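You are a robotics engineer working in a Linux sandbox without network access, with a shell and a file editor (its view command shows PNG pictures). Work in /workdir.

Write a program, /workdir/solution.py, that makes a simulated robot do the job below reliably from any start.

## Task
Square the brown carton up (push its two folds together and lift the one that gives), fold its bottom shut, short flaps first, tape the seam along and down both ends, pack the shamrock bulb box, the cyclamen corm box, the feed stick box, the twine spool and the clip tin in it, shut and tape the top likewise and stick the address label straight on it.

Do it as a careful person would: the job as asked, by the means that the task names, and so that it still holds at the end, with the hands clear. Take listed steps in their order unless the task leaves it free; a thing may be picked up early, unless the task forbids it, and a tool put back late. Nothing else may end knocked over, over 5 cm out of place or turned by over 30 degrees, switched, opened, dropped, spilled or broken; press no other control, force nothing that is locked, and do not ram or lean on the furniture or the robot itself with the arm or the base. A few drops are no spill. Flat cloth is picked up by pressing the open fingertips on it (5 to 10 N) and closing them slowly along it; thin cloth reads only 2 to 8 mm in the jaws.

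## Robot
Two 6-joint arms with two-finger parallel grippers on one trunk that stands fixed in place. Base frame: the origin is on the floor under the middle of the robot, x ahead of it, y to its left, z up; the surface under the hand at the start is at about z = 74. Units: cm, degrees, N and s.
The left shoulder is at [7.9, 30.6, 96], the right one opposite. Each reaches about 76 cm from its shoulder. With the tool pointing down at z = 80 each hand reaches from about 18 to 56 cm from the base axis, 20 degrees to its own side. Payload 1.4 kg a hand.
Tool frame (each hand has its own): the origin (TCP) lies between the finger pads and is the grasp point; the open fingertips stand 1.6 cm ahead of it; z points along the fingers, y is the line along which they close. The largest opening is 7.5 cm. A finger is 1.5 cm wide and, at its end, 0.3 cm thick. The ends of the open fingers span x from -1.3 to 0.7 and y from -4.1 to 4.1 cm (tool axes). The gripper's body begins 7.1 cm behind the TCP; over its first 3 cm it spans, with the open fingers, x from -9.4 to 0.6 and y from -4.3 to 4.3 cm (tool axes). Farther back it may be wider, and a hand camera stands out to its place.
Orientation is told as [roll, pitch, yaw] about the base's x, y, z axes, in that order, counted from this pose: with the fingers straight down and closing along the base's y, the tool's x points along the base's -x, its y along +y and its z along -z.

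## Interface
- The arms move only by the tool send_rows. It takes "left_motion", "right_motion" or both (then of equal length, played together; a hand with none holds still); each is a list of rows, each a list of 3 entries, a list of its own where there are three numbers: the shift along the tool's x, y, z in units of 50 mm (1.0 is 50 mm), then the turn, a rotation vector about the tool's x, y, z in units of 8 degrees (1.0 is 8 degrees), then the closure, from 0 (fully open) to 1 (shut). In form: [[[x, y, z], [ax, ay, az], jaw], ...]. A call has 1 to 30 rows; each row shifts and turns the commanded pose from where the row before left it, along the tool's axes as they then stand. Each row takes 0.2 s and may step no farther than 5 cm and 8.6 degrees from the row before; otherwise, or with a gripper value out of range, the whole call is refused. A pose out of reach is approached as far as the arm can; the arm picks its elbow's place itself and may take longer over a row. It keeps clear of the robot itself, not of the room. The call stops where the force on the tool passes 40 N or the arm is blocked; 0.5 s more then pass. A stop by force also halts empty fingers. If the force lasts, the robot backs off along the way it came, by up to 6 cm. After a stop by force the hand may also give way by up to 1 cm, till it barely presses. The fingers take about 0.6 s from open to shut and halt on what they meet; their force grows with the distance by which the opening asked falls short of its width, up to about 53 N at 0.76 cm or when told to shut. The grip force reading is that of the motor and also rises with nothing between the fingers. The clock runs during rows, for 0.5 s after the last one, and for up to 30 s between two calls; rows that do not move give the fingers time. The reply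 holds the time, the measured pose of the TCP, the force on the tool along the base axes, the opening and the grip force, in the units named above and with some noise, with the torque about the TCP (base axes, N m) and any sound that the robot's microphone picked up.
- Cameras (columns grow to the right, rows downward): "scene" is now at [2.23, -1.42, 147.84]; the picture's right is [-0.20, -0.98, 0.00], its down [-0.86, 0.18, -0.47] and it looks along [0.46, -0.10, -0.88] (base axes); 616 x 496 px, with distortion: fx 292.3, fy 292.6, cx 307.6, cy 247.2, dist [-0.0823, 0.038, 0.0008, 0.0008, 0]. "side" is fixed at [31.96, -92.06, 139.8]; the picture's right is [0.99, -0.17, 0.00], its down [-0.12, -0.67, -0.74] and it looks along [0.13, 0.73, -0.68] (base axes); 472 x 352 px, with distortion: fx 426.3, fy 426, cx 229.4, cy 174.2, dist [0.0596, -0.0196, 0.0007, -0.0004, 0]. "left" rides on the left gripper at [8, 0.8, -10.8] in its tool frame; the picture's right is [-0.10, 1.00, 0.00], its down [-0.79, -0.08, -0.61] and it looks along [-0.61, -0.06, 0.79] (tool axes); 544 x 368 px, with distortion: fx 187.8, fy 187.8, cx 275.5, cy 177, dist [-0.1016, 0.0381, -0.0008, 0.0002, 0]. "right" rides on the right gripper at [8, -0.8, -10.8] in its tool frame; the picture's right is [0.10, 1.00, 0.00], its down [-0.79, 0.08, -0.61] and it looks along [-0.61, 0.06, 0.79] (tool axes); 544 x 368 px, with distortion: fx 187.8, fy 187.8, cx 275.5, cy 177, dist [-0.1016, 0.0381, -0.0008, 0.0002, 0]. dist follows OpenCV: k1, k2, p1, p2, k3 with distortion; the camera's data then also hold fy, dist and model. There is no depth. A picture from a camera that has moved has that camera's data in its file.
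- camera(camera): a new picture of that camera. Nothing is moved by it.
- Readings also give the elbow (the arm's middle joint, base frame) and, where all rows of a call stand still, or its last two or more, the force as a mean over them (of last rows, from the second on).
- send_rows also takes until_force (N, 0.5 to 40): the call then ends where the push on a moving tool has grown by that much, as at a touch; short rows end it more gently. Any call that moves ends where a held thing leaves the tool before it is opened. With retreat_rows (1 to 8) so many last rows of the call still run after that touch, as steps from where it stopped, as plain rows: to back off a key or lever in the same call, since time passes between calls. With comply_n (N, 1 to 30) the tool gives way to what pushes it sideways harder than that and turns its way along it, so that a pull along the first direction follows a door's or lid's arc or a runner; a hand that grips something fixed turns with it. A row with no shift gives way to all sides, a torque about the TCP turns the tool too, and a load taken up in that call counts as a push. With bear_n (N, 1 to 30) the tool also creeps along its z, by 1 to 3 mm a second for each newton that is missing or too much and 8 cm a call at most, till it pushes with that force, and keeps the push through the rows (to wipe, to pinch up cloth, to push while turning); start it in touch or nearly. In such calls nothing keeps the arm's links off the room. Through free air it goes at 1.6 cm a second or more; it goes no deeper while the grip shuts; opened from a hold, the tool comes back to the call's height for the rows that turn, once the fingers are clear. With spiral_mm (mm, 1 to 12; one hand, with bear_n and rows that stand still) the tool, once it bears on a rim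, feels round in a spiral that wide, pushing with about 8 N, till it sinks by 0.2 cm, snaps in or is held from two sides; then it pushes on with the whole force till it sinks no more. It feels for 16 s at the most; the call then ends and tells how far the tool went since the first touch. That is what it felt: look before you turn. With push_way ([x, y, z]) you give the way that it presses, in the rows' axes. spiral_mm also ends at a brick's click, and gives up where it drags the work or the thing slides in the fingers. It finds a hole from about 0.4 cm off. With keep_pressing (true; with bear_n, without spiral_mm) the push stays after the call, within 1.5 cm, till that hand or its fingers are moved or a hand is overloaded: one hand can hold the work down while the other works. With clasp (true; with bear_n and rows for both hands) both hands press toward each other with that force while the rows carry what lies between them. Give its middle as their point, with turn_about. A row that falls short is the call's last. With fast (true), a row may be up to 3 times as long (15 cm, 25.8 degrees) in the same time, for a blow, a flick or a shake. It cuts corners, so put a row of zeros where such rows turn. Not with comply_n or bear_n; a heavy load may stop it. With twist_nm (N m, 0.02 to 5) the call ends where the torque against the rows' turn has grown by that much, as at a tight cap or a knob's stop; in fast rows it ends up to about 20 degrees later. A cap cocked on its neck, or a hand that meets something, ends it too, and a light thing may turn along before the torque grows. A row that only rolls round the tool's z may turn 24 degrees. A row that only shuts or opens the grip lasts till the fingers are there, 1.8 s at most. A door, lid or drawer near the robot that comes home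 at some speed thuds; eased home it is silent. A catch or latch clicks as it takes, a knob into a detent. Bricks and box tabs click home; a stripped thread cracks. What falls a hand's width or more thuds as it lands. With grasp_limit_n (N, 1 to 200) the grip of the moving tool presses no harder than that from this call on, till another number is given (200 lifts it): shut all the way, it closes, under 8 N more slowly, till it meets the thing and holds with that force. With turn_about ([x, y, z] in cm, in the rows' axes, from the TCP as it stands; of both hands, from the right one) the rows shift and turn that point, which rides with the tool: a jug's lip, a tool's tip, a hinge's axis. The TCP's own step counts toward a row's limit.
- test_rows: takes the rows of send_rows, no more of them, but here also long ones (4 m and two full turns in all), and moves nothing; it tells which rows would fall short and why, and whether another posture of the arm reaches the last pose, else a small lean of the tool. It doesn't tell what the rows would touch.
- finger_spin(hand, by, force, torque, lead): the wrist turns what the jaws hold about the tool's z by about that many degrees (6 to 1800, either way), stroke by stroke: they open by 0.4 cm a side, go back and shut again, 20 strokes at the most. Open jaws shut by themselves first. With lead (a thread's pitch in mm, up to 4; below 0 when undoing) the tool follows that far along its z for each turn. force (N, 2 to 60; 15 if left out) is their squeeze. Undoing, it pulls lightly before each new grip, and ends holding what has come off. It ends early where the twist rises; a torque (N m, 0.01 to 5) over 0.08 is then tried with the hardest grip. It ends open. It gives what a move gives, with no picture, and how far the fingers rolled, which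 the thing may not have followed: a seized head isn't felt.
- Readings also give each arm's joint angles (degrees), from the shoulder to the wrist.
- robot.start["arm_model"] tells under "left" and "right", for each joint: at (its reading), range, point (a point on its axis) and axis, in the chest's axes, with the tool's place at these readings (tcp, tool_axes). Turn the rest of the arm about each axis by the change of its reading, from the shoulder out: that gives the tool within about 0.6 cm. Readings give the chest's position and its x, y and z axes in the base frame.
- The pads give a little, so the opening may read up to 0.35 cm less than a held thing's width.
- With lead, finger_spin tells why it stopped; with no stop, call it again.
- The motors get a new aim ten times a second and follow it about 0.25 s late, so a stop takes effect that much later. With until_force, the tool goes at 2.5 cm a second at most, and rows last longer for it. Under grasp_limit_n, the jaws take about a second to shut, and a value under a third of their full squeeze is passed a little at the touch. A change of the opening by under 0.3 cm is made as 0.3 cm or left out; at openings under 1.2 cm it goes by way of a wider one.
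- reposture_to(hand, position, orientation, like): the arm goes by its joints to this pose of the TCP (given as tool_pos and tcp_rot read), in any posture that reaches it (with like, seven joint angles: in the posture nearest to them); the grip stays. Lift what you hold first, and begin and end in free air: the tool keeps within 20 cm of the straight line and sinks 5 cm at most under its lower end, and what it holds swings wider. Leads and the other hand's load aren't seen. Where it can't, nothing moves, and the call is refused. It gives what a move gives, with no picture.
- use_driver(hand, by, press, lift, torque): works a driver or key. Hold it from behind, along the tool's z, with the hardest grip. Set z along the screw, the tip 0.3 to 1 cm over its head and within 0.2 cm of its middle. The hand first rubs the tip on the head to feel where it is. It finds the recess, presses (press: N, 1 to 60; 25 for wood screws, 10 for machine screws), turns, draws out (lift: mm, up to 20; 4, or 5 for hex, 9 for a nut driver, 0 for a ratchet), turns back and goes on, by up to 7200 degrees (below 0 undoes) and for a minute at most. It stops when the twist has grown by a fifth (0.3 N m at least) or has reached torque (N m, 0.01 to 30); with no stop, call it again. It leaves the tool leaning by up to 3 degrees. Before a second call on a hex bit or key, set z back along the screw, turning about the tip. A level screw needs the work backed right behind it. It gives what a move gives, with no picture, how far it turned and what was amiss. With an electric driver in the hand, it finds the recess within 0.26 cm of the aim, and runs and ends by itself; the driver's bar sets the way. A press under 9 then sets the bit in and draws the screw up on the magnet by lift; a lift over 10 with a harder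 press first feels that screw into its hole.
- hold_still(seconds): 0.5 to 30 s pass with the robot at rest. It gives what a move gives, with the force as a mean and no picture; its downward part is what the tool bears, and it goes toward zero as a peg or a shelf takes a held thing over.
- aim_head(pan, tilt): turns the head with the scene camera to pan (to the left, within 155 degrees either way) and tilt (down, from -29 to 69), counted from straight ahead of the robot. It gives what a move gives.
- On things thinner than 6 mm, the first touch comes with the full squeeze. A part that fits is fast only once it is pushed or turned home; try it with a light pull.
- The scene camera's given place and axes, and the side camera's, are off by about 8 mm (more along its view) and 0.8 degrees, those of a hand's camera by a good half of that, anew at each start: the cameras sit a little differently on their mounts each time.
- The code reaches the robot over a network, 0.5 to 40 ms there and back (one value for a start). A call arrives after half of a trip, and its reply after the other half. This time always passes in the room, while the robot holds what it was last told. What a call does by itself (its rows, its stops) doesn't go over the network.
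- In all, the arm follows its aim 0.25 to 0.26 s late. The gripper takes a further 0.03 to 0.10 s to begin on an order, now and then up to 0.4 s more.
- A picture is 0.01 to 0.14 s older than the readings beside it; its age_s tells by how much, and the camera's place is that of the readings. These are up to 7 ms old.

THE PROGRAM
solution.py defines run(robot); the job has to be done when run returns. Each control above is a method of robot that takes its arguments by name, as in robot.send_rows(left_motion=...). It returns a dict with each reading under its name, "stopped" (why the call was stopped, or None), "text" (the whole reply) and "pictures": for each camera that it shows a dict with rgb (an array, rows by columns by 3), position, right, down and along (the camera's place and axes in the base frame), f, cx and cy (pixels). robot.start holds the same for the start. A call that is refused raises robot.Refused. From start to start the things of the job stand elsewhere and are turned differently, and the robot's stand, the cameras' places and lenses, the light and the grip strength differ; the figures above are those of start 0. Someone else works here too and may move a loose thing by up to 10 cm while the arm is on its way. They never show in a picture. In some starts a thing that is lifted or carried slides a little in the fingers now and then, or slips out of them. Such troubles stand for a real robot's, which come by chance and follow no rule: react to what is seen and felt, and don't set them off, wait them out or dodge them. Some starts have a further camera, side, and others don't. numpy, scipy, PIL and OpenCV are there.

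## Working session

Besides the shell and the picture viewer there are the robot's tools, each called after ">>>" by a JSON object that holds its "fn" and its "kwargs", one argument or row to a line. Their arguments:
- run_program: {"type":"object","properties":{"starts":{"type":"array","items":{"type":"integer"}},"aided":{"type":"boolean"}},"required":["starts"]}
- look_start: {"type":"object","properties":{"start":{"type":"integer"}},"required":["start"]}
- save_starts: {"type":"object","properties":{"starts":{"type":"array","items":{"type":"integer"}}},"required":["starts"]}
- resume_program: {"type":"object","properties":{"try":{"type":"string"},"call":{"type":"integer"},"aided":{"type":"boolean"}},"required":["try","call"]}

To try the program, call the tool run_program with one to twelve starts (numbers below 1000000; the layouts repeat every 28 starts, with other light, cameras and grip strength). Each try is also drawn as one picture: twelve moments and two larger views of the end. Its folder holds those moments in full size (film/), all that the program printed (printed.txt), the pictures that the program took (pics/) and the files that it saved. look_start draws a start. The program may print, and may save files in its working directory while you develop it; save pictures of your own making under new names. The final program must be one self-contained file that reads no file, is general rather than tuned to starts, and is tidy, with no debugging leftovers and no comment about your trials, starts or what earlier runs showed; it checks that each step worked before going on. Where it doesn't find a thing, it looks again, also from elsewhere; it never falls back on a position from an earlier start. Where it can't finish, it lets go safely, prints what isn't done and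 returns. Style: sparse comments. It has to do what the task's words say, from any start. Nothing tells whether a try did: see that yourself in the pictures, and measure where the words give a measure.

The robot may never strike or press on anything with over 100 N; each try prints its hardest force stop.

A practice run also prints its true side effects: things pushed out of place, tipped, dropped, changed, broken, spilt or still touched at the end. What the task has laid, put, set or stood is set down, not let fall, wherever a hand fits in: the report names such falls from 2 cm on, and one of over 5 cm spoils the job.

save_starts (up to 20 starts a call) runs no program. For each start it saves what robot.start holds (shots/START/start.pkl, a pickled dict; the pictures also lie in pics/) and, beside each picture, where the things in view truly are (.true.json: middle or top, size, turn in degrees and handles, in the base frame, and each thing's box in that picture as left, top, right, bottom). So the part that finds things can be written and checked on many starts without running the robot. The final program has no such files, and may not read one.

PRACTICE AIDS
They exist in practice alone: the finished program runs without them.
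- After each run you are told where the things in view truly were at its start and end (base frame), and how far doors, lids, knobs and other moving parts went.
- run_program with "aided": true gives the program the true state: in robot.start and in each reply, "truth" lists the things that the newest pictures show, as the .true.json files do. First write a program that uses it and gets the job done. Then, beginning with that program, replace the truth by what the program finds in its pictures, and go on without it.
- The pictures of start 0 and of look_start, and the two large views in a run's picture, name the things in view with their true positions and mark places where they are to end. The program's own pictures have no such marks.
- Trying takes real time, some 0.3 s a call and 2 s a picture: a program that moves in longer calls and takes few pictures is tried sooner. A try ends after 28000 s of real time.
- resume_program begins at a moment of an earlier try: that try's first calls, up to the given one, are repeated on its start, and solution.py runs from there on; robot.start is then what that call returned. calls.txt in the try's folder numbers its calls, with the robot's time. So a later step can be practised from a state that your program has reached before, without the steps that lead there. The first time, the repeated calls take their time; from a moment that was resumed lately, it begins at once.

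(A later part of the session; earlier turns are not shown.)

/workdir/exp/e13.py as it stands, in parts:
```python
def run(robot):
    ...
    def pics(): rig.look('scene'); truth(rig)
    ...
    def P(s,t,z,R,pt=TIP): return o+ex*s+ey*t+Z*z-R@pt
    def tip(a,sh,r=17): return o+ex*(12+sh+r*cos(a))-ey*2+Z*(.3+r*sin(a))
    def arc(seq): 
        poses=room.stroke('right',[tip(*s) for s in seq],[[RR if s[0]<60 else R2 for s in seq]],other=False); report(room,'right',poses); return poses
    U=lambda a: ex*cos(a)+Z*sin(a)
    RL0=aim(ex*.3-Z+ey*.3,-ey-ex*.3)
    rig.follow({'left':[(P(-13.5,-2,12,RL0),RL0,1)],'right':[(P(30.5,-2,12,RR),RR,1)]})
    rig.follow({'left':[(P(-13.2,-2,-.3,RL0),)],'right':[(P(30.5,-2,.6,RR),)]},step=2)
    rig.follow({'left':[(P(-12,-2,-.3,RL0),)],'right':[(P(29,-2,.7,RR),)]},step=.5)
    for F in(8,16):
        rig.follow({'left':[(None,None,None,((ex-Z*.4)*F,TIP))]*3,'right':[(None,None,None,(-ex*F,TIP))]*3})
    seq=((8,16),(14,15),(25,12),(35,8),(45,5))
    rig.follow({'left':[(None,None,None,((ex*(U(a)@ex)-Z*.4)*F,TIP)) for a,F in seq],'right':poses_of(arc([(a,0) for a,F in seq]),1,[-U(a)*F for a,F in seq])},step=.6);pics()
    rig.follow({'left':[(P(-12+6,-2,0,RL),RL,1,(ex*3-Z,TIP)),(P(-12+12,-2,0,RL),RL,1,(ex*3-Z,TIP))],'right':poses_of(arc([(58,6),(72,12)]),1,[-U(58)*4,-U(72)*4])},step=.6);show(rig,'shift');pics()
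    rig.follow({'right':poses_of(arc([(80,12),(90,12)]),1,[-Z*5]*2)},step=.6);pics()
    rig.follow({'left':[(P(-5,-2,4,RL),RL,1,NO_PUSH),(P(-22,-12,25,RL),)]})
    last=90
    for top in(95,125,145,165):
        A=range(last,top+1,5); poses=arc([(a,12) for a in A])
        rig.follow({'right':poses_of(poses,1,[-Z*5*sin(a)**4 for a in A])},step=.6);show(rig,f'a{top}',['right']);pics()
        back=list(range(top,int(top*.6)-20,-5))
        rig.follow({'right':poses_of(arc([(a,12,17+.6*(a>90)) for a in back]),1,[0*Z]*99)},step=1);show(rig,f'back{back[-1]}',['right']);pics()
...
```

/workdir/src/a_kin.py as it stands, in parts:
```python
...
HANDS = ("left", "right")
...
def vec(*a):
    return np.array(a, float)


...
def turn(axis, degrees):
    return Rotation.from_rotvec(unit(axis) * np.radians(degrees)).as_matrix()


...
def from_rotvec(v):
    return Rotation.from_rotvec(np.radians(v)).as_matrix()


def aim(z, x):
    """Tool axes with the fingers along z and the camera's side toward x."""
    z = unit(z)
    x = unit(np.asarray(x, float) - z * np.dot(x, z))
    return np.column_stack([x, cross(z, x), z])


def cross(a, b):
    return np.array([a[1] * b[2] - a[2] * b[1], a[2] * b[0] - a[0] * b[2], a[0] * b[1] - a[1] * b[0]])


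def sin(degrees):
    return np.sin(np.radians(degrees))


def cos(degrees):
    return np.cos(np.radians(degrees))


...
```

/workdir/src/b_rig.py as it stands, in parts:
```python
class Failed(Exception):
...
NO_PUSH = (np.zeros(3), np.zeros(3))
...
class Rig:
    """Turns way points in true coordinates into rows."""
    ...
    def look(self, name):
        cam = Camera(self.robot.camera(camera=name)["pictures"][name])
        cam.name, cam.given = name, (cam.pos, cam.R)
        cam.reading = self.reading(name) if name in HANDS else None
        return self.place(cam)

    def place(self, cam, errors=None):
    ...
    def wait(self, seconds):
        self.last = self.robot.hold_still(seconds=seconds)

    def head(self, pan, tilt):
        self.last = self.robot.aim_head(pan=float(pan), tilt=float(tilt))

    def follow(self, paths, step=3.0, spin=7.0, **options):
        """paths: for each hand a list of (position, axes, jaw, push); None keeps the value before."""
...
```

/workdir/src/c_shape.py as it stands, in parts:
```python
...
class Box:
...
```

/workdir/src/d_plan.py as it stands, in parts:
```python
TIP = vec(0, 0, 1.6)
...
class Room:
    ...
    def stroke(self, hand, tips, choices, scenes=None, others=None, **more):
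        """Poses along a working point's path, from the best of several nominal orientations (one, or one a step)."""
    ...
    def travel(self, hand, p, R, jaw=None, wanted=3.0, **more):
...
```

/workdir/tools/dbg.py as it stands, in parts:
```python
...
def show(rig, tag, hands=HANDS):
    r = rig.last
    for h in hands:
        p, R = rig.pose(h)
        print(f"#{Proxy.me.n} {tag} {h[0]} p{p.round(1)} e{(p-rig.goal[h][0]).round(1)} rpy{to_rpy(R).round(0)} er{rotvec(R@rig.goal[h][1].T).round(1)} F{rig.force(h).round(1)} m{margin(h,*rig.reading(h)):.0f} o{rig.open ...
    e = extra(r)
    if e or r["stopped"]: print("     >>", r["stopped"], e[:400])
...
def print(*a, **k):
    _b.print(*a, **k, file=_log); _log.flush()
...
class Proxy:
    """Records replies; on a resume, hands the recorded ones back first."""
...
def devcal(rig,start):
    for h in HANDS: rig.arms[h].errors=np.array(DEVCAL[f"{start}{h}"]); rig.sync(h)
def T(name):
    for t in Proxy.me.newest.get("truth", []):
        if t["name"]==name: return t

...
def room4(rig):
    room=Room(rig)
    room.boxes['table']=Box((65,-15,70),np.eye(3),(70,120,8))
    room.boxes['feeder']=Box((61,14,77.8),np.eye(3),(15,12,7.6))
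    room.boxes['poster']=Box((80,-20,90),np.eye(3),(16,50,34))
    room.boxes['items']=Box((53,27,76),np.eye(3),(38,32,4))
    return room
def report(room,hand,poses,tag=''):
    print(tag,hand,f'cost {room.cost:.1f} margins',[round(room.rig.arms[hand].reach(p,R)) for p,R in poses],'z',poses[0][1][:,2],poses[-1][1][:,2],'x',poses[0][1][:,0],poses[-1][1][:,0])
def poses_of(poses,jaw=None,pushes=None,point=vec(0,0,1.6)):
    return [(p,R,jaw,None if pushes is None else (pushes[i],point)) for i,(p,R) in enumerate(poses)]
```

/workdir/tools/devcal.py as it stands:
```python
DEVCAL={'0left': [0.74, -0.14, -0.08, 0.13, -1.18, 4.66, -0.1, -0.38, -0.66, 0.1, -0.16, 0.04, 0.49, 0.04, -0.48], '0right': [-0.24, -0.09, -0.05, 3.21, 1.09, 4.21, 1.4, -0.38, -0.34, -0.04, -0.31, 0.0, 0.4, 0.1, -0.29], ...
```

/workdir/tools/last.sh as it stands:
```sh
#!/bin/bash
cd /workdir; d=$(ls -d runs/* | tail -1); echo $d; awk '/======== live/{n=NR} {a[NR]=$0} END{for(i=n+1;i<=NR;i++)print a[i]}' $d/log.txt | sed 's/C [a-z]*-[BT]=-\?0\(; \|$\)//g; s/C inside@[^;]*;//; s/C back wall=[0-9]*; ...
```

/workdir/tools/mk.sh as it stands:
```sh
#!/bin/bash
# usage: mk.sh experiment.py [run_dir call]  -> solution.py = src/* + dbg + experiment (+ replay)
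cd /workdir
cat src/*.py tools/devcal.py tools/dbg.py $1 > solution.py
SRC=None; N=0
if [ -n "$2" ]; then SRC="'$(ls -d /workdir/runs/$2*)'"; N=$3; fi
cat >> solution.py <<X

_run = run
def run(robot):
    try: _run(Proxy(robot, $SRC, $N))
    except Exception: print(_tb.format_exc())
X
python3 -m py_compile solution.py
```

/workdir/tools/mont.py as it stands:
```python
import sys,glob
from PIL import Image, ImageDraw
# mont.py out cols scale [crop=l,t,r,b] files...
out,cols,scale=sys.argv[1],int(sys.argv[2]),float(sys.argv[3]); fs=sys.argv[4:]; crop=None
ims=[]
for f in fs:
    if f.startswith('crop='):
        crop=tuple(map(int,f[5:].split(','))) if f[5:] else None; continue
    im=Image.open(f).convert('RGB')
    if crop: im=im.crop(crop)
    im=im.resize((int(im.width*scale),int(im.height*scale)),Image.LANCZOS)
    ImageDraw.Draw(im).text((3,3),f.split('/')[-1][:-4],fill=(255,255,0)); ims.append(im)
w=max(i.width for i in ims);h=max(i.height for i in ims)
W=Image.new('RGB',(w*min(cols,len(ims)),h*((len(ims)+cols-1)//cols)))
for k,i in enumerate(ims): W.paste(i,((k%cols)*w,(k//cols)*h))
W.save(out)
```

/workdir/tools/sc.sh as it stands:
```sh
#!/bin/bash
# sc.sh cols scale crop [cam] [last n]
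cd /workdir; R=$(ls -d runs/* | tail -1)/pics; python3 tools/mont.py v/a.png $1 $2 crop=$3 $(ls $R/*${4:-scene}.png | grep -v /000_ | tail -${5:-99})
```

>>> {"fn": "run_program", "kwargs": {
  "starts": [4],
  "aided": true
}}

```text
start 4: the program ran to its end; ended at 92 s after 34 calls; force stops 0; side effects: none; picture: runs/028_start4/film.png
truly, at the start (base frame, cm): brown carton middle [49.5, -6.5, 74.2], turned -90.0 degrees; shamrock bulb box middle [50.2, 33.1, 76.0], turned 86.0 degrees; brown carton inside top [45.0, -6.5, 82.8], turned -90.0 degrees; cyclamen corm box middle [58.4, 27.0, 76.0], turned 121.0 degrees; feed stick box middle [41.2, 25.3, 75.2], turned 130.0 degrees; twine spool middle [69.4, 27.5, 75.9], turned 145.0 degrees; clip tin middle [39.6, 13.8, 75.5], turned -174.0 degrees; address label middle [59.0, 14.0, 81.5], turned -90.0 degrees; brown carton front bottom flap middle [40.1, -6.5, 74.2], turned to 0.0 degrees (shut 90.0, open 0.0); brown carton left bottom flap middle [40.5, -3.0, 74.9], turned to 0.0 degrees (shut 90.0, open 0.0); brown carton back bottom flap middle [40.1, -23.5, 75.2], turned to 0.0 degrees (shut 90.0, open 0.0); brown carton left wall middle [49.5, -3.0, 74.9], turned to 2.0 degrees (shut 90.0, open 0.0); brown carton right bottom flap middle [40.5, -27.0, 74.5], turned to -0.0 degrees (shut 90.0, open 0.0); brown carton back wall middle [49.5, -23.5, 75.2], turned to 178.0 degrees (shut 90.0, open 0.0); spider plantlet middle [49.9, 73.3, 79.8], turned 90.0 degrees; brown carton right wall middle [49.5, -27.0, 74.5], turned to 2.0 degrees (shut 90.0, open 0.0)
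truly, at the end (base frame, cm): brown carton middle [50.1, -8.6, 74.2], turned -93.0 degrees; shamrock bulb box middle [50.2, 33.1, 76.0], turned 86.0 degrees; brown carton inside top [45.6, -8.3, 82.8], turned -93.0 degrees; cyclamen corm box middle [58.4, 27.0, 76.0], turned 121.0 degrees; feed stick box middle [41.2, 25.3, 75.2], turned 130.0 degrees; twine spool middle [69.4, 27.5, 75.9], turned 145.0 degrees; clip tin middle [39.6, 13.8, 75.5], turned -174.0 degrees; address label middle [59.0, 14.0, 81.5], turned -90.0 degrees; brown carton back wall middle [49.1, -25.1, 78.4], turned to 166.9 degrees (shut 90.0, open 0.0); brown carton right wall middle [48.9, -28.9, 76.1], turned to 13.1 degrees (shut 90.0, open 0.0); brown carton back bottom flap middle [39.8, -24.6, 78.4], turned to 0.0 degrees (shut 90.0, open 0.0); brown carton right bottom flap middle [39.9, -28.3, 76.1], turned to -0.0 degrees (shut 90.0, open 0.0); brown carton back top flap middle [58.5, -25.6, 78.4], turned to 0.0 degrees (shut 90.0, open 0.0); brown carton right top flap middle [57.9, -29.4, 76.1], turned to -0.0 degrees (shut 90.0, open 0.0); red tape gun middle [50.4, -49.1, 76.9], turned 10.0 degrees; brown carton left bottom flap middle [41.3, -4.3, 76.5], turned to 0.0 degrees (shut 90.0, open 0.0)
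truly, parts that move: brown carton front bottom flap turns from 90 (shut) to 0 (open) degrees: 0 at the start, 0 to 0.2 on the way, 0.1 at the end; brown carton left bottom flap turns from 90 (shut) to 0 (open) degrees: 0 at the start, 0 to 0 on the way, 0 at the end; brown carton back bottom flap turns from 90 (shut) to 0 (open) degrees: 0 at the start, 0 to 0 on the way, 0 at the end; brown carton left wall turns from 90 (shut) to 0 (open) degrees: 2 at the start, 2 to 74.7 on the way, 13.1 at the end; brown carton right bottom flap turns from 90 (shut) to 0 (open) degrees: -0 at the start, -0 to -0 on the way, -0 at the end; brown carton back wall turns from 90 (shut) to 0 (open) degrees: 178 at the start, 105.3 to 178 on the way, 166.9 at the end; brown carton right wall turns from 90 (shut) to 0 (open) degrees: 2 at the start, 2 to 74.7 on the way, 13.1 at the end; brown carton right top flap turns from 90 (shut) to 0 (open) degrees: -0 at the start, -0 to -0 on the way, -0 at the end
```

```bash
cd /workdir; tools/last.sh | cut -c1-170; tools/sc.sh 4 .9 180,130,500,370
```

```text
runs/028_start4
 right cost 0.1 margins [31, 26, 21, 18, 16] z [ 0.06  0.39 -0.92] [ 0.08  0.6  -0.8 ] x [-1.    0.01 -0.06] [-1.    0.04 -0.06]
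     T: C@[49.5, -6.4, 74.2] y-91.0 t0;  C left wall=36; C right wall=36;  
 right cost 0.3 margins [15, 29] z [ 0.15  0.6  -0.78] [ 0.32  0.49 -0.81] x [-0.99  0.1  -0.12] [-0.95  0.16 -0.28]
#9 shift l p[48.1 -3.4 75.6] e[1.1 2.2 0.4] rpy[-29. -24.  -1.] er[ 3.  -0.4  2.7] F[-5.8 11.9  8. ] m64 o0.0
#9 shift r p[ 46.6 -37.5  90.4] e[-0.4 -0.9 -1.3] rpy[ 30. -15.  -8.] er[-2.5  1.4  0.1] F[ 4.8 -5.   1.6] m30 o0.0
     T: C@[50.1, -15.9, 74.2] y-93.0 t0;  C left wall=59; C right wall=59;  
 right cost 0.0 margins [58, 60] z [ 0.54  0.31 -0.78] [ 0.54  0.31 -0.78] x [-0.84  0.2  -0.51] [-0.84  0.2  -0.51]
     T: C@[50.0, -16.1, 74.2] y-93.0 t0;  C left wall=75; C right wall=75;  
 right cost 0.0 margins [60, 62] z [ 0.54  0.31 -0.78] [ 0.54  0.31 -0.78] x [-0.84  0.2  -0.51] [-0.84  0.2  -0.51]
#14 a95 r p[ 45.2 -30.   90.8] e[-1.4 -0.5 -1.7] rpy[ 23. -27. -13.] er[-1.1  4.3 -0.5] F[ 0.3 -0.7  0.2] m59 o0.0
     T: C@[50.1, -8.6, 74.2] y-93.0 t0;   C right wall=16; 
 right cost 0.1 margins [60, 60, 59, 58, 58, 57, 57, 57, 33, 16, 15, 15] z [ 0.54  0.31 -0.78] [ 0.25  0.54 -0.81] x [-0.84  0.2  -0.51] [-0.97  0.12 -0.21]
#16 back40 r p[ 47.  -44.5  86.7] e[-0.1 -0.1  0.1] rpy[ 34. -13.  -7.] er[-0.4 -0.2  0. ] F[-2.1  0.9  0.3] m15 o0.0
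     T: C@[50.1, -8.6, 74.2] y-93.0 t0;  C right wall=16;  
 right cost 0.1 margins [15, 15, 15, 15, 34, 44, 50, 53, 56, 58, 60, 61, 63, 65, 63, 62, 61, 60] z [ 0.25  0.54 -0.81] [ 0.54  0.31 -0.78] x [-0.97  0.15 -0.2 ] [-0.84  0
#19 a125 r p[ 45.8 -21.7  88.7] e[-0.8 -0.5 -0.8] rpy[ 24. -28. -13.] er[-0.7  2.6  0.2] F[-0.3 -0.2  0.5] m60 o0.0
     T: C@[50.1, -8.6, 74.2] y-93.0 t0;   C right wall=16; C left wall=16
 right cost 0.0 margins [61, 62, 63, 64, 64, 62, 60, 60, 59, 58, 58, 57, 57, 57] z [ 0.54  0.31 -0.78] [ 0.54  0.31 -0.78] x [-0.84  0.2  -0.51] [-0.84  0.2  -0.51]
#21 back60 r p[ 46.7 -39.4  90.3] e[0.  0.1 0.1] rpy[ 25. -31. -14.] er[-0.3 -0.3 -0.3] F[-1.3  1.3 -0.1] m57 o0.0
     T: C@[50.1, -8.6, 74.2] y-93.0 t0;  C right wall=16;  
 right cost 0.0 margins [57, 57, 57, 58, 58, 59, 60, 62, 63, 64, 63, 62, 61, 60, 59, 58, 57, 57] z [ 0.54  0.31 -0.78] [ 0.54  0.31 -0.78] x [-0.84  0.2  -0.51] [-0.84  0
#24 a145 r p[ 46.6 -17.5  85.3] e[-0.1 -0.4  0. ] rpy[ 25. -30. -14.] er[-0.1  0.4 -0.1] F[0.5 1.1 1.4] m57 o0.0
     T: C@[50.1, -8.6, 74.2] y-93.0 t0;   C right wall=16; C left wall=16; 
 right cost 0.0 margins [57, 58, 59, 60, 61, 62, 63, 64, 64, 62, 60, 60, 59, 58, 58, 57] z [ 0.54  0.31 -0.78] [ 0.54  0.31 -0.78] x [-0.84  0.2  -0.51] [-0.84  0.2  -0.5
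#27 back70 r p[ 46.7 -37.   91.6] e[ 0.1 -0.1  0.1] rpy[ 25. -31. -14.] er[-0.3 -0.2 -0.4] F[-1.8  0.1  0.5] m57 o0.0
     T: C@[50.1, -8.6, 74.2] y-93.0 t0;  C right wall=16;  
 right cost 0.0 margins [57, 58, 58, 59, 60, 62, 63, 64, 63, 62, 61, 60, 59, 58, 57, 57, 56, 55, 55, 54] z [ 0.54  0.31 -0.78] [ 0.54  0.31 -0.78] x [-0.84  0.2  -0.51] [
#30 a165 r p[ 46.8 -14.8  80.3] e[ 0.2 -0.3  0.3] rpy[ 26. -31. -14.] er[ 0.2 -0.4  0.1] F[1.9 0.5 1.6] m54 o0.0
     T: C@[50.1, -8.6, 74.2] y-93.0 t0;   C left wall=13; C right wall=13; 
 right cost 0.0 margins [55, 55, 56, 56, 57, 58, 59, 60, 61, 62, 63, 64, 64, 62, 60, 60, 59, 58] z [ 0.54  0.31 -0.78] [ 0.54  0.31 -0.78] x [-0.84  0.2  -0.51] [-0.84  0
#33 back80 r p[ 46.6 -34.1  92.4] e[-0.  -0.2  0.1] rpy[ 26. -31. -14.] er[ 0.  -0.2 -0.3] F[-1.   1.5  0.4] m58 o0.0
     T: C@[50.1, -8.6, 74.2] y-93.0 t0;   C right wall=13; 
```

View /workdir/v/a.png

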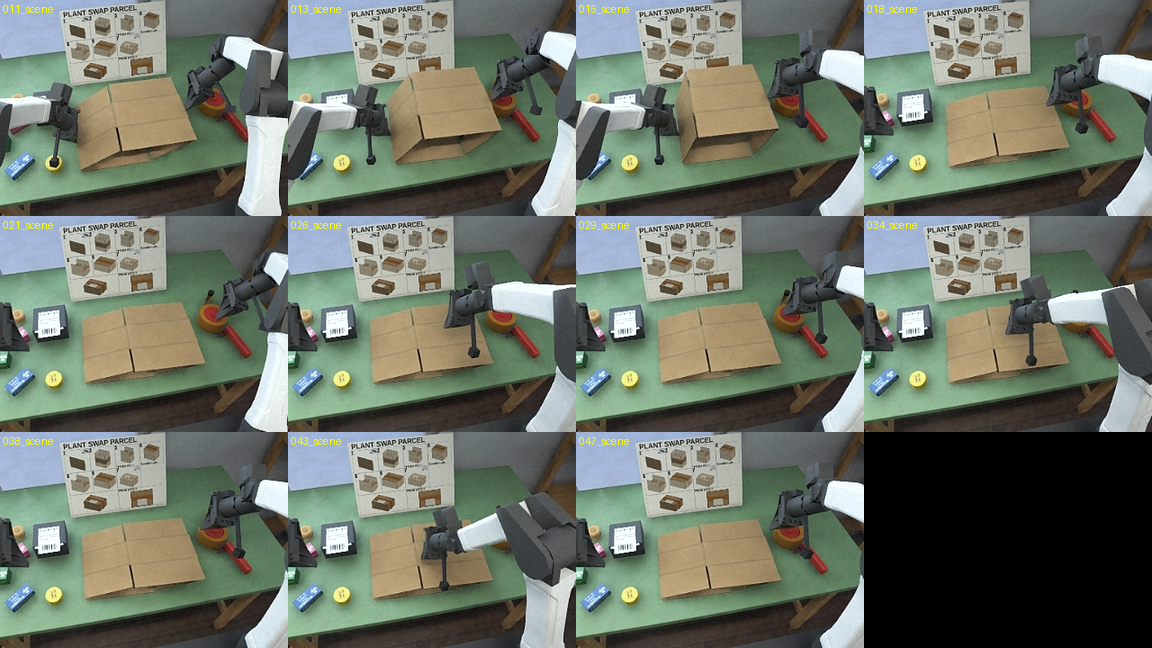

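```bash
cd /workdir; python3 - <<'EOF'
s=open('/workdir/exp/e13.py').read()
s=s[:s.index("    rig.follow({'left':[(P(-12+6")]+'''    def vee(seq):
        Rs=[aim(-U(a*.5+45)+ey*.45,-ey) for a,*_ in seq]
        poses=room.stroke('right',[tip(*s) for s in seq],[Rs],other=False,point=vec(0,0,.4),opening=3); return poses
    def tan(a): return U(a+90)
    J=.6
    rig.follow({'right':poses_of(vee([(45,0)]),J,[-U(45)*7+tan(45)*3])},step=.6);show(rig,'vee');pics()
    S=[(55,4),(65,8),(75,12),(90,12)]
    rig.follow({'left':[(P(-12+sh,-2,.6,RL),RL,1,(ex*6,TIP)) for a,sh in S],'right':poses_of(vee(S),J,[-U(a)*7+tan(a)*3 for a,sh in S])},step=.6);show(rig,'shift');pics()
    rig.follow({'right':poses_of(vee([(95,12)]),J,[-Z*15-ex*3])},step=.6);pics()
    rig.follow({'left':[(P(-5,-2,4,RL),RL,1,NO_PUSH),(P(-22,-12,25,RL),)]})
    last=95
    for top in(100,125,145,165):
        A=range(last,top+1,5)
        rig.follow({'right':poses_of(vee([(a,12) for a in A]),J,[-Z*15*sin(a)**3 for a in A])},step=.6);show(rig,f'a{top}',['right']);pics()
        back=list(range(top,60,-5))
        rig.follow({'right':poses_of(vee([(a,12) for a in back]),J,[-Z*10*sin(a)**3 for a in back])},step=1);show(rig,f'back{back[-1]}',['right']);pics()
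        last=back[-1]
'''
s=s.replace("; report(room,'right',poses)","")
open('/workdir/exp/e13.py','w').write(s)
EOF
grep -n camera runs/028_start4/calls.txt | head -3; tools/mk.sh exp/e13.py 028 8
```

```text
8:8 16.8 s camera
10:10 21.4 s camera
12:12 24.0 s camera
```

>>> {"fn": "resume_program", "kwargs": {
  "try": "028_start4",
  "call": 8,
  "aided": true
}}

```text
start 4: the program ran to its end; ended at 91 s after 29 calls; force stops 1, the hardest at 40 N; side effects: none; picture: runs/029_start4/film.png
truly, at the start (base frame, cm): brown carton middle [49.5, -6.5, 74.2], turned -90.0 degrees; shamrock bulb box middle [50.2, 33.1, 76.0], turned 86.0 degrees; brown carton inside top [45.0, -6.5, 82.8], turned -90.0 degrees; cyclamen corm box middle [58.4, 27.0, 76.0], turned 121.0 degrees; feed stick box middle [41.2, 25.3, 75.2], turned 130.0 degrees; twine spool middle [69.4, 27.5, 75.9], turned 145.0 degrees; clip tin middle [39.6, 13.8, 75.5], turned -174.0 degrees; address label middle [59.0, 14.0, 81.5], turned -90.0 degrees; brown carton front bottom flap middle [40.1, -6.5, 74.2], turned to 0.0 degrees (shut 90.0, open 0.0); brown carton left bottom flap middle [40.5, -3.0, 74.9], turned to 0.0 degrees (shut 90.0, open 0.0); brown carton back bottom flap middle [40.1, -23.5, 75.2], turned to 0.0 degrees (shut 90.0, open 0.0); brown carton left wall middle [49.5, -3.0, 74.9], turned to 2.0 degrees (shut 90.0, open 0.0); brown carton right bottom flap middle [40.5, -27.0, 74.5], turned to -0.0 degrees (shut 90.0, open 0.0); brown carton back wall middle [49.5, -23.5, 75.2], turned to 178.0 degrees (shut 90.0, open 0.0); spider plantlet middle [49.9, 73.3, 79.8], turned 90.0 degrees; brown carton right wall middle [49.5, -27.0, 74.5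], turned to 2.0 degrees (shut 90.0, open 0.0)
truly, at the end (base frame, cm): brown carton middle [54.2, -8.7, 74.2], turned -106.0 degrees; shamrock bulb box middle [50.2, 33.1, 76.0], turned 86.0 degrees; brown carton inside top [49.9, -7.5, 82.8], turned -106.0 degrees; cyclamen corm box middle [58.4, 27.0, 76.0], turned 121.0 degrees; feed stick box middle [41.2, 25.3, 75.2], turned 130.0 degrees; twine spool middle [69.4, 27.5, 75.9], turned 145.0 degrees; clip tin middle [39.6, 13.8, 75.5], turned -174.0 degrees; address label middle [59.0, 14.0, 81.5], turned -90.0 degrees; red tape gun middle [50.4, -49.1, 76.9], turned 10.0 degrees; brown carton right wall middle [50.6, -20.7, 82.9], turned to 87.7 degrees (shut 90.0, open 0.0); brown carton right bottom flap middle [42.0, -18.2, 82.8], turned to 0.8 degrees (shut 90.0, open 0.0); brown carton right top flap middle [59.3, -23.3, 82.8], turned to -0.0 degrees (shut 90.0, open 0.0); brown carton left bottom flap middle [48.9, 5.2, 82.9], turned to 0.0 degrees (shut 90.0, open 0.0); brown carton back bottom flap middle [45.0, -6.7, 91.5], turned to 0.4 degrees (shut 90.0, open 0.0); brown carton back wall middle [54.0, -9.4, 91.5], turned to 92.3 degrees (shut 90.0, open 0.0); brown carton left wall middle [57.5, 2.6, 82.9], turned to 87.7 degrees (shut 90.0, open 0.0)
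truly, parts that move: brown carton front bottom flap turns from 90 (shut) to 0 (open) degrees: 0 at the start, 0 to 0.5 on the way, 0.5 at the end; brown carton left bottom flap turns from 90 (shut) to 0 (open) degrees: 0 at the start, 0 to 0 on the way, 0 at the end; brown carton back bottom flap turns from 90 (shut) to 0 (open) degrees: 0 at the start, 0 to 0.4 on the way, 0.4 at the end; brown carton left wall turns from 90 (shut) to 0 (open) degrees: 2 at the start, 2 to 96.2 on the way, 87.7 at the end; brown carton right bottom flap turns from 90 (shut) to 0 (open) degrees: -0 at the start, -0 to 0.8 on the way, 0.8 at the end; brown carton back wall turns from 90 (shut) to 0 (open) degrees: 178 at the start, 45 to 178 on the way, 92.3 at the end; brown carton right wall turns from 90 (shut) to 0 (open) degrees: 2 at the start, 2 to 135 on the way, 87.7 at the end; brown carton right top flap turns from 90 (shut) to 0 (open) degrees: -0 at the start, -0 to -0 on the way, -0 at the end
```

```bash
cd /workdir; tools/last.sh | cut -c1-170; tools/sc.sh 4 .9 180,130,500,370
```

```text
runs/029_start4
     T: C@[49.5, -6.4, 74.2] y-91.0 t0;  C left wall=36; C right wall=36;  
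#9 vee l p[47.   6.2 75.7] e[-0.1  0.2  0.5] rpy[-12. -19. -12.] er[-0.1  0.4  0.5] F[-1.5  4.4  5.1] m67 o0.0
#9 vee r p[ 47.9 -31.3  88.1] e[ 0.5 -0.7  1.5] rpy[ 25. -24. -11.] er[ 0.3 -1.8 -0.6] F[  1.6 -10.3   8.2] m57 o2.96
     T: C@[49.9, -6.3, 74.2] y-89.0 t0;  C left wall=49; C right wall=49;  
#11 shift l p[47.3 -5.  76. ] e[0.3 0.6 0.1] rpy[-31. -24.  -2.] er[ 1.1 -0.5  1.4] F[-1.5  7.5 -0.1] m64 o0.0
#11 shift r p[ 47.9 -30.6  92.7] e[ 0.5 -0.1  1.1] rpy[  9. -26.  -4.] er[ 1.  -2.1  0.2] F[-1.9 -4.   8.8] m48 o2.99
     T: C@[50.3, -17.5, 74.4] y-89.0 t1;  C left wall=94; C right wall=94;  
     T: C@[50.5, -17.6, 74.5] y-90.0 t1;  C left wall=96; C right wall=96;  
#16 a100 r p[ 47.6 -24.7  91.2] e[ 0.3  2.9 -0.2] rpy[  4. -25.   0.] er[ 7.4 -0.4  2.2] F[ 1.8  4.5 10.5] m49 o3.04
     T: C@[50.3, -17.6, 74.2] y-89.0 t0;  C right wall=116;  
#18 back65 r p[ 45.5 -37.7  87.8] e[-1.8  0.  -2.3] rpy[  9. -18.  -4.] er[-0.6  5.5 -0.1] F[-1.2  0.9 -0.5] m46 o2.99
     T: C@[51.0, -11.8, 74.2] y-96.0 t0;  C right wall=46;  
#21 a125 r p[ 43.4 -25.8  89. ] e[-4.  -5.1  0.4] rpy[-25. -14.   7.] er[-10.7   8.7  -2.1] F[-3.1 -8.2 13. ] m38 o2.9
     T: C@[53.4, -3.8, 74.2] y-105.0 t0;  C right wall=55;  
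#23 back65 r p[ 45.2 -37.5  87.6] e[-2.2  0.2 -2.4] rpy[  9. -18.  -4.] er[-0.2  6.3 -0.3] F[-4.9  2.3 -0.2] m45 o2.99
     T: C@[53.7, -3.9, 74.2] y-103.0 t0;  C right wall=51;  
#26 a145 r p[ 46.6 -20.   88.9] e[0. 0. 0.] rpy[-32. -21.  12.] er[0. 0. 0.] F[ 1.2 -0.4 -1.4] m39 o2.99
     >> stopped in row 24 (right hand): the force on the tool passed its limit at 40 N (the readings are from after the stop); the commanded pose is now the measured one 
     T: C@[54.5, -6.0, 74.2] y-102.0 t0;  C right-B=1; C right wall=98;  
#29 back65 r p[ 45.4 -36.8  87.2] e[-2.   0.9 -2.9] rpy[ 11. -18.  -4.] er[1.6 5.7 0.5] F[-6.1  1.7 -0.7] m47 o2.99
     T: C@[54.1, -8.2, 74.2] y-102.0 t0;  C right wall=58; C right-B=1;  
#33 a165 r p[ 47.8 -16.   84.2] e[ 0.5 -2.1  5.2] rpy[-41. -21.  14.] er[-4.1 -2.2 -1.4] F[-4.1 -7.5 16.1] m35 o2.87
     T: C@[54.7, -9.1, 75.0] y-104.0 t4;  C right-B=1; C right wall=135;  
#36 back65 r p[ 45.4 -37.   87.1] e[-1.9  0.8 -3. ] rpy[ 11. -18.  -4.] er[1.5 6.  0.2] F[-4.1  1.1 -1.2] m46 o2.99
     T: C@[54.2, -8.7, 74.2] y-106.0 t0;  C right wall=88; C right-B=1;  C left wall=88
```

View /workdir/v/a.png

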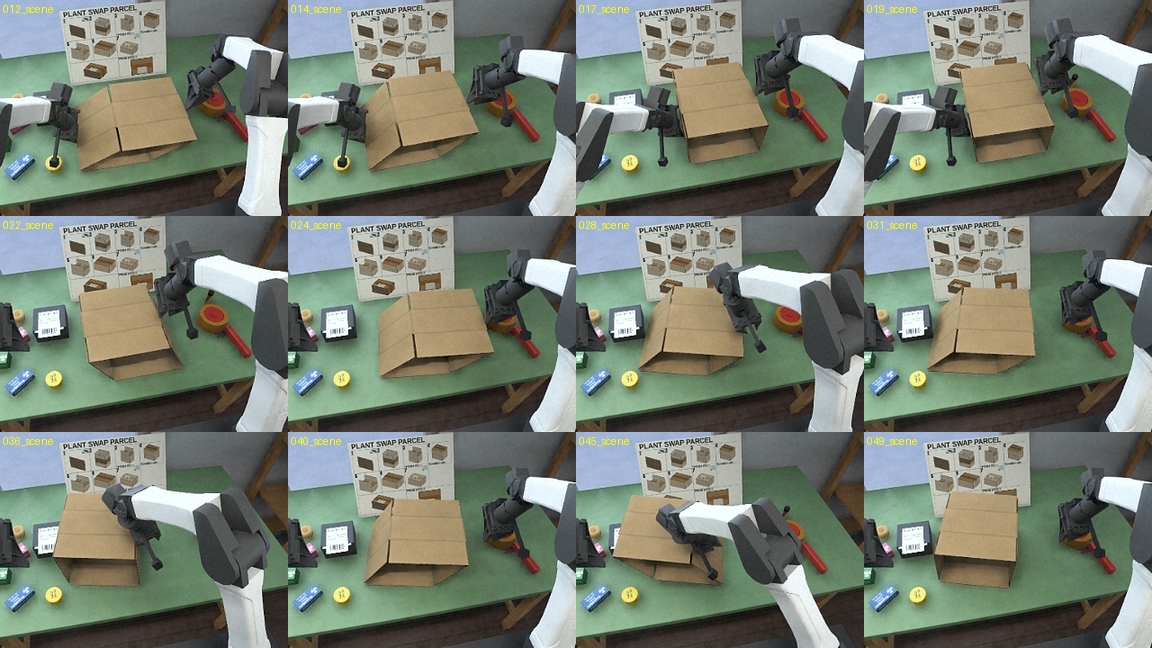

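```bash
cd /workdir
cat > src/e_things.py <<'EOF'


TABLE = 74.0
LONG, WIDE, CARD, FLAP = 24.35, 17.35, 0.35, 8.6
RIM = (5.1, 4.7)


class Carton:
    """Axes: along the seam, across it, and from bottom to top. Walls 0 and 2 are the long ones; end 0 is the bottom."""

    def __init__(self, middle, axes, shear=90.0, flaps=None):
        self.middle, self.axes, self.shear = np.array(middle, float), axes, shear
        self.flaps = np.zeros((2, 4)) if flaps is None else np.array(flaps, float)

    def but(self, **changes):
        return Carton(**dict(vars(self), **changes))

    def wall(self, i):
        """Middle, direction, outward normal and length."""
        a, b, h = self.axes.T
        side, sign = a * cos(self.shear) - b * sin(self.shear), 1 if i < 2 else -1
        if i % 2:
            return self.middle + sign * a * LONG / 2, side, sign * cross(h, side), WIDE
        return self.middle - sign * side * WIDE / 2, a, sign * b, LONG

    def flap(self, end, i, angle=None):
        """Hinge middle, hinge direction, direction toward the free edge and outward normal."""
        middle, along, out, _ = self.wall(i)
        up, angle = self.axes[:, 2] * (2 * end - 1), self.flaps[end, i] if angle is None else angle
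        return middle + up * RIM[i % 2], along, up * cos(angle) - out * sin(angle), out * cos(angle) + up * sin(angle)

    def panels(self, without=()):
        boxes = []
        for i in range(4):
            middle, along, out, length = self.wall(i)
            boxes.append(Box(middle, np.column_stack([along, self.axes[:, 2], out]), (length + CARD, 2 * RIM[i % 2], CARD)))
            for end in (0, 1):
                if (end, i) not in without:
                    hinge, along, way, out = self.flap(end, i)
                    boxes.append(Box(hinge + way * FLAP / 2, np.column_stack([along, way, out]), (length - CARD, FLAP, CARD)))
        return boxes

    def corners(self):
        return np.vstack([b.corners() for b in self.panels()])

    def on_table(self, lift=0.0):
        return self.but(middle=self.middle + Z * (TABLE + lift - self.corners()[:, 2].min()))

    @property
    def upper(self):
        return int(self.axes[2, 2] > 0)


def lying_carton(foot, ex, shear):
    """foot: the middle of the wall that lies on the table."""
    middle = vec(*foot[:2], TABLE + CARD / 2) + (ex * cos(shear) + Z * sin(shear)) * WIDE / 2
    return Carton(middle, np.column_stack([ex, -Z, cross(Z, ex)]), shear)
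EOF
cat >> tools/dbg.py <<'EOF'
def true_carton(guess):
    obs=[];a=guess.shear;fl=guess.flaps.copy();W=('front','right','back','left')
    for t in Proxy.me.newest.get("truth", []):
        w=t['name'].split()
        if t['name']=='brown carton': obs.append((None,0,t['centre']))
        elif 'carton' in w and w[-1]=='wall':
            obs.append((None,W.index(w[2]),t['centre'])); a=180-t['now'] if w[2]=='back' else t['now']
        elif 'carton' in w and w[-1]=='flap':
            e=int(w[3]=='top'); fl[e,W.index(w[2])]=t['now']; obs.append((e,W.index(w[2]),t['pivot']))
    def make(x): return Carton(guess.middle+x[:3],from_rotvec(x[3:6])@guess.axes,a,fl)
    def f(x):
        c=make(x); return np.r_[np.concatenate([(c.wall(i)[0] if e is None else c.flap(e,i)[0])-p for e,i,p in obs]),x*.002]
    r=least_squares(f,np.zeros(6)); c=make(r.x)
    print(f"     carton {c.middle.round(1)} moved{r.x[:3].round(1)} turned{r.x[3:].round(0)} shear {a:.0f} flaps {fl.round().astype(int).tolist()} ({len(obs)} parts, res {np.abs(r.fun).max():.1f})")
    return c
EOF
cat > src/g_square.py <<'EOF'


def pressed(poses, jaw, forces, point=TIP):
    forces = np.broadcast_to(forces, (len(poses), 3))
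    return [(p, R, jaw, (force, point)) for (p, R), force in zip(poses, forces)]


def spun(z, x, angles=(0, -50, 50, -100, 100)):
    return [aim(z, turn(z, a) @ x) for a in angles]


class Hands:
    def __init__(self, rig, room):
        self.rig, self.room = rig, room

    def must(self, paths, **options):
        if not self.rig.follow(paths, **options):
            raise Failed(f"a move was cut short: {self.rig.last['stopped'] or 'out of reach'}")

    def square(self, flat, shift):
        """Pushes the folds together, lifts the right one and folds the tube well past square, so that it stays open."""
        rig, room = self.rig, self.room
        ex, ey = flat.axes[:, 0], flat.axes[:, 2]
        foot = flat.wall(0)[0] * vec(1, 1, 0) + Z * TABLE
        line = foot - ey * 2

        def way(angle):
            return ex * cos(angle) + Z * sin(angle)

        # angle, share of the shift, push along the wall, push across it, the lower fingertip's distance from the crease
        steps = [(2.4, 0, 16, 0, 16.9), (9, 0, 16, 2, 17), (15, 0, 14.5, 3.5, 17), (26, 0, 12, 3, 17), (36, 0, 8, 3, 17),
                 (47, 0.1, 7, 3, 17), (60, 0.5, 7, 3, 16.5), (75, 1, 8, 3, 15.8), (90, 1, 10, 3, 15.3),
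                 (105, 1, 10, 3, 15.2), (120, 1, 7, 3, 15.2), (138, 1, 4, 3, 15.1)]
        scenes = [lying_carton(foot + ex * shift * s[1], ex, s[0]).panels() for s in steps]
        tips = [line + ex * (12.2 + shift * s) + way(a) * r + way(a - 90) * 0.2 * (a > 40) + Z * 0.1 for a, s, _, _, r in steps]
        axes = [aim(-way(max(51, a / 2 - 7)) + ey * 0.1, -ey) for a, *_ in steps]
        lower = vec(0, -1.65 * np.sign(axes[0][2, 1]), 1.6)
        right = room.stroke("right", tips, [axes], scenes, point=lower, opening=3, stiff=(3, 0.7, 3), other=False)
        report(room,'right',right)
        right = pressed(right, 0.6, [way(a + 90) * across - way(a) * along for a, _, along, across, _ in steps], lower)
        tips = [line + ex * (shift * s - 12.2) + Z * (0.5 * (a > 40) - 0.1) for a, s, *_ in steps[:9]]
        left = room.stroke("left", tips, spun(ex * 0.5 - Z + ey * 0.3, -ey), scenes, other=False)
        report(room,'left',left)
        left = pressed(left, 1, [(ex - Z * 0.35) * n * cos(a) if a < 40 else ex * 6 for a, _, n, *_ in steps[:9]])

        for hand, path, out in (("left", left, -ex), ("right", right, ex)):
            room.travel(hand, path[0][0] + out * 1.5 + Z * 9, path[0][1], path[0][2], extra=scenes[0])
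        self.must({"left": [(left[0][0] - ex * 1.3,)], "right": [(right[0][0] + ex * 1.5,)]}, step=2)
        self.must({"left": [left[0][:3]], "right": [right[0][:3]]}, step=0.5)
        self.must({h: [(None, None, None, (path[0][3][0] * k / 6, path[0][3][1])) for k in range(1, 7)] for h, path in (("left", left), ("right", right))})
        self.must({"left": left[1:5], "right": right[1:5]}, step=0.6)
        show(rig,'36'); rig.look('scene'); true_carton(flat)
        self.must({"left": left[5:], "right": right[5:9]}, step=0.7)
        show(rig,'90'); rig.look('scene'); true_carton(flat)
        p, R = left[-1][:2]
        self.must({"left": [(p - ex * 2 + Z, R, 1, NO_PUSH), (p - ex * 6 + Z * 10,), (p - ex * 16 + Z * 18 - ey * 4,)]})
        self.must({"right": right[9:]}, step=0.6)
        rig.wait(2)
        show(rig,'over',['right']); rig.look('scene'); true_carton(flat)
        p, R = right[8][:2]
        self.must({"right": right[10:7:-1] + [(p, R, 0.6, NO_PUSH)]}, step=0.8)
        self.must({"right": [(p + way(30) * 5,), (p + way(30) * 9 + Z * 3,)]}, step=0.6)
        return lying_carton(foot + ex * shift, ex, 88)

    def clasp_poses(self, states, spot):
        """Two left fingertips and the shut right ones on the end walls, at the same spot of each."""
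        room = self.room
        scenes = [c.panels() for c in states]
        tips = {h: [c.middle + c.axes @ vec(side * (LONG + CARD) / 2, *spot) for c in states] for h, side in zip(HANDS, (-1, 1))}
        choices = [[aim(c.axes[:, 0], c.axes[:, 2] * sign) for c in states] for sign in (1, -1)]
        left = room.stroke("left", tips["left"], choices, scenes, opening=7.5, stiff=(30, 0.4, 30), other=False)
        report(room,'left',left)
        cost = room.cost
        ex = states[0].axes[:, 0]
        right = room.stroke("right", tips["right"], spun(cross(Z, ex) * 0.7 - ex - Z * 0.5, -Z), scenes, stiff=(0.6, 0.6, 0.3), other=False)
        report(room,'right',right)
        return left, right, cost + room.cost

    def tip_over(self, carton, place, ex, degrees, spot, force=8.0):
        """Lifts the carton between both hands, turns it about its seam and sets it down at the place."""
        rig, room = self.rig, self.room
        carton = carton.but(shear=90.0).on_table()
        yaw = np.degrees(np.arctan2(cross(carton.axes[:, 0], ex)[2], carton.axes[:, 0] @ ex))
        states = [carton]
        for s in np.linspace(0, 1, 7):
            axes = turn(Z, yaw * s) @ carton.axes @ turn(X, degrees * s)
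            states.append(carton.but(middle=carton.middle + (vec(*place[:2], 0) - carton.middle) * s, axes=axes).on_table(2.0))
        states.append(states[-1].on_table(-0.2))
        left, right, _ = self.clasp_poses(states, spot)
        ways = np.array([c.axes[:, 0] for c in states])
        paths = {"left": pressed(left, 0, ways * force), "right": pressed(right, 1, -ways * force)}
        out = {"left": -1, "right": 1}
        for h in HANDS:
            room.travel(h, paths[h][0][0] + ways[0] * out[h] * 4, *paths[h][0][1:3], wanted=2.5, extra=carton.panels())
        self.must({h: [paths[h][0][:3]] for h in HANDS}, step=0.7)
        self.must({h: [(None, None, None, (paths[h][0][3][0] * k / 5, TIP)) for k in range(1, 6)] for h in HANDS})
        show(rig,'clasp'); rig.look('scene'); true_carton(states[0])
        self.must({h: paths[h][1:5] for h in HANDS}, step=1.0, spin=4)
        show(rig,'half'); rig.look('scene'); true_carton(states[4])
        self.must({h: paths[h][5:-1] for h in HANDS}, step=1.0, spin=4)
        show(rig,'turned'); rig.look('scene'); true_carton(states[-2])
        self.must({h: paths[h][-1:] for h in HANDS}, step=0.5)
        self.must({h: [(None, None, None, (paths[h][-1][3][0] * k / 4, TIP)) for k in (3, 2, 1, 0)] for h in HANDS})
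        self.must({h: [(paths[h][-1][0] + ways[-1] * out[h] * 4,)] for h in HANDS}, step=0.8)
        return states[-1].on_table()
EOF
cat > exp/e14.py <<'EOF'
def heading(a): return vec(cos(a),sin(a),0)
def run(robot):
    rig=Rig(robot); devcal(rig,4); room=room4(rig); hands=Hands(rig,room)
    room.boxes['gun']=Box((53,-48,77),turn(Z,10),(26,13,6)); room.boxes['items']=Box((53,27,76),np.eye(3),(34,31,4))
    t=T('brown carton'); flat=lying_carton(t['centre'],heading(t['yaw']),2)
    rig.head(-10,52)
    c=hands.square(flat,8)
    rig.wait(2); rig.look('scene'); c=true_carton(c)
    c=hands.tip_over(c,(44,-14),heading(-82),-90,(-2.5,-1.5))
    rig.wait(2); rig.look('scene'); c=true_carton(c)
EOF
tools/mk.sh exp/e14.py
```

```text
(no output)
```

>>> {"fn": "run_program", "kwargs": {
  "starts": [4],
  "aided": true
}}

```text
start 4: the program ran to its end; ended at 28 s after 9 calls; force stops 0; side effects: parcel right is still touched; parcel back is still touched; parcel left is still touched; picture: runs/030_start4/film.png
truly, at the start (base frame, cm): brown carton middle [49.5, -6.5, 74.2], turned -90.0 degrees; shamrock bulb box middle [50.2, 33.1, 76.0], turned 86.0 degrees; brown carton inside top [45.0, -6.5, 82.8], turned -90.0 degrees; cyclamen corm box middle [58.4, 27.0, 76.0], turned 121.0 degrees; feed stick box middle [41.2, 25.3, 75.2], turned 130.0 degrees; twine spool middle [69.4, 27.5, 75.9], turned 145.0 degrees; clip tin middle [39.6, 13.8, 75.5], turned -174.0 degrees; address label middle [59.0, 14.0, 81.5], turned -90.0 degrees; brown carton front bottom flap middle [40.1, -6.5, 74.2], turned to 0.0 degrees (shut 90.0, open 0.0); brown carton left bottom flap middle [40.5, -3.0, 74.9], turned to 0.0 degrees (shut 90.0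, open 0.0); brown carton back bottom flap middle [40.1, -23.5, 75.2], turned to 0.0 degrees (shut 90.0, open 0.0); brown carton left wall middle [49.5, -3.0, 74.9], turned to 2.0 degrees (shut 90.0, open 0.0); brown carton right bottom flap middle [40.5, -27.0, 74.5], turned to -0.0 degrees (shut 90.0, open 0.0); brown carton back wall middle [49.5, -23.5, 75.2], turned to 178.0 degrees (shut 90.0, open 0.0); spider plantlet middle [49.9, 73.3, 79.8], turned 90.0 degrees; brown carton right wall middle [49.5, -27.0, 74.5], turned to 2.0 degrees (shut 90.0, open 0.0)
truly, at the end (base frame, cm): brown carton middle [50.1, -8.6, 79.8], turned -90.0 degrees; shamrock bulb box middle [50.2, 33.1, 76.0], turned 86.0 degrees; brown carton inside top [45.6, -4.5, 87.5], turned -90.0 degrees; cyclamen corm box middle [58.4, 27.0, 76.0], turned 121.0 degrees; feed stick box middle [41.2, 25.3, 75.2], turned 130.0 degrees; twine spool middle [69.4, 27.5, 75.9], turned 145.0 degrees; clip tin middle [39.6, 13.8, 75.5], turned -174.0 degrees; address label middle [59.0, 14.0, 81.5], turned -90.0 degrees; brown carton right wall middle [50.2, -26.5, 89.8], turned to 2.0 degrees (shut 90.0, open 0.0); brown carton right bottom flap middle [41.2, -26.5, 89.8], turned to 0.0 degrees (shut 90.0, open 0.0); brown carton back wall middle [50.2, -23.1, 88.7], turned to 178.0 degrees (shut 90.0, open 0.0); brown carton left wall middle [50.1, -5.2, 78.8], turned to 2.0 degrees (shut 90.0, open 0.0); brown carton back bottom flap middle [40.8, -23.1, 88.7], turned to -0.0 degrees (shut 90.0, open 0.0); brown carton left bottom flap middle [41.1, -5.2, 78.8], turned to 0.0 degrees (shut 90.0, open 0.0); brown carton right top flap middle [59.2, -26.4, 89.8], turned to 0.0 degrees (shut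 90.0, open 0.0); brown carton front bottom flap middle [40.7, -8.6, 79.8], turned to 0.0 degrees (shut 90.0, open 0.0)
truly, parts that move: brown carton front bottom flap turns from 90 (shut) to 0 (open) degrees: 0 at the start, 0 to 0 on the way, 0 at the end; brown carton left bottom flap turns from 90 (shut) to 0 (open) degrees: 0 at the start, 0 to 0 on the way, 0 at the end; brown carton back bottom flap turns from 90 (shut) to 0 (open) degrees: 0 at the start, 0 to 0 on the way, -0 at the end; brown carton left wall turns from 90 (shut) to 0 (open) degrees: 2 at the start, 2 to 2 on the way, 2 at the end; brown carton right bottom flap turns from 90 (shut) to 0 (open) degrees: -0 at the start, -0 to -0 on the way, 0 at the end; brown carton back wall turns from 90 (shut) to 0 (open) degrees: 178 at the start, 178 to 178 on the way, 178 at the end; brown carton right wall turns from 90 (shut) to 0 (open) degrees: 2 at the start, 2 to 2 on the way, 2 at the end; brown carton left top flap turns from 90 (shut) to 0 (open) degrees: 0 at the start, 0 to 0 on the way, 0 at the end
```

```bash
cd /workdir; tools/last.sh | cut -c1-200; tools/sc.sh 4 .9 180,130,500,370
```

```text
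runs/030_start4
 right cost 0.4 margins [57, 50, 46, 45, 37, 30, 24, 19, 24, 30, 36, 42] z [ 0.56  0.33 -0.76] [ 0.12  0.49 -0.87] x [-0.83  0.26 -0.49] [-0.99  0.06 -0.11]
 left cost 1.2 margins [74, 74, 74, 74, 74, 73, 71, 64, 52] z [ 0.44 -0.16 -0.88] [ 0.19 -0.68 -0.71] x [-0.9  -0.02 -0.44] [-0.94  0.08 -0.33]
#7 36 l p[46.7  5.2 75.7] e[-0.1 -0.8  0.3] rpy[-12. -26.   1.] er[-1.8  0.1 -0.8] F[-1.3  6.3  3.8] m74 o0.0
#7 36 r p[ 46.4 -30.6  86.7] e[-0.7  1.5  0.4] rpy[ 44.  -9. -10.] er[4.6 1.9 0.4] F[-2.1 -5.1  0.1] m35 o3.02
     carton [ 49.6 -14.2  80.9] moved[0.1 1.  6.5] turned[-18.   1.   1.] shear 2 flaps [[0, 0, 0, 0], [0, 0, 0, 0]] (9 parts, res 0.3)
Traceback (most recent call last):
  File "solution.py", line 764, in run
    try: _run(Proxy(robot, None, 0))
         ~~~~^^^^^^^^^^^^^^^^^^^^^^^
  File "solution.py", line 757, in run
    c=hands.square(flat,8)
  File "solution.py", line 588, in square
    self.must({"left": left[5:], "right": right[5:9]}, step=0.7)
    ~~~~~~~~~^^^^^^^^^^^^^^^^^^^^^^^^^^^^^^^^^^^^^^^^^^^^^^^^^^^
  File "solution.py", line 553, in must
    raise Failed(f"a move was cut short: {self.rig.last['stopped'] or 'out of reach'}")
<run_path>.Failed: a move was cut short: stopped in row 21 (left hand): the arm was blocked (hand on something outside); the commanded pose is now the measured one
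```

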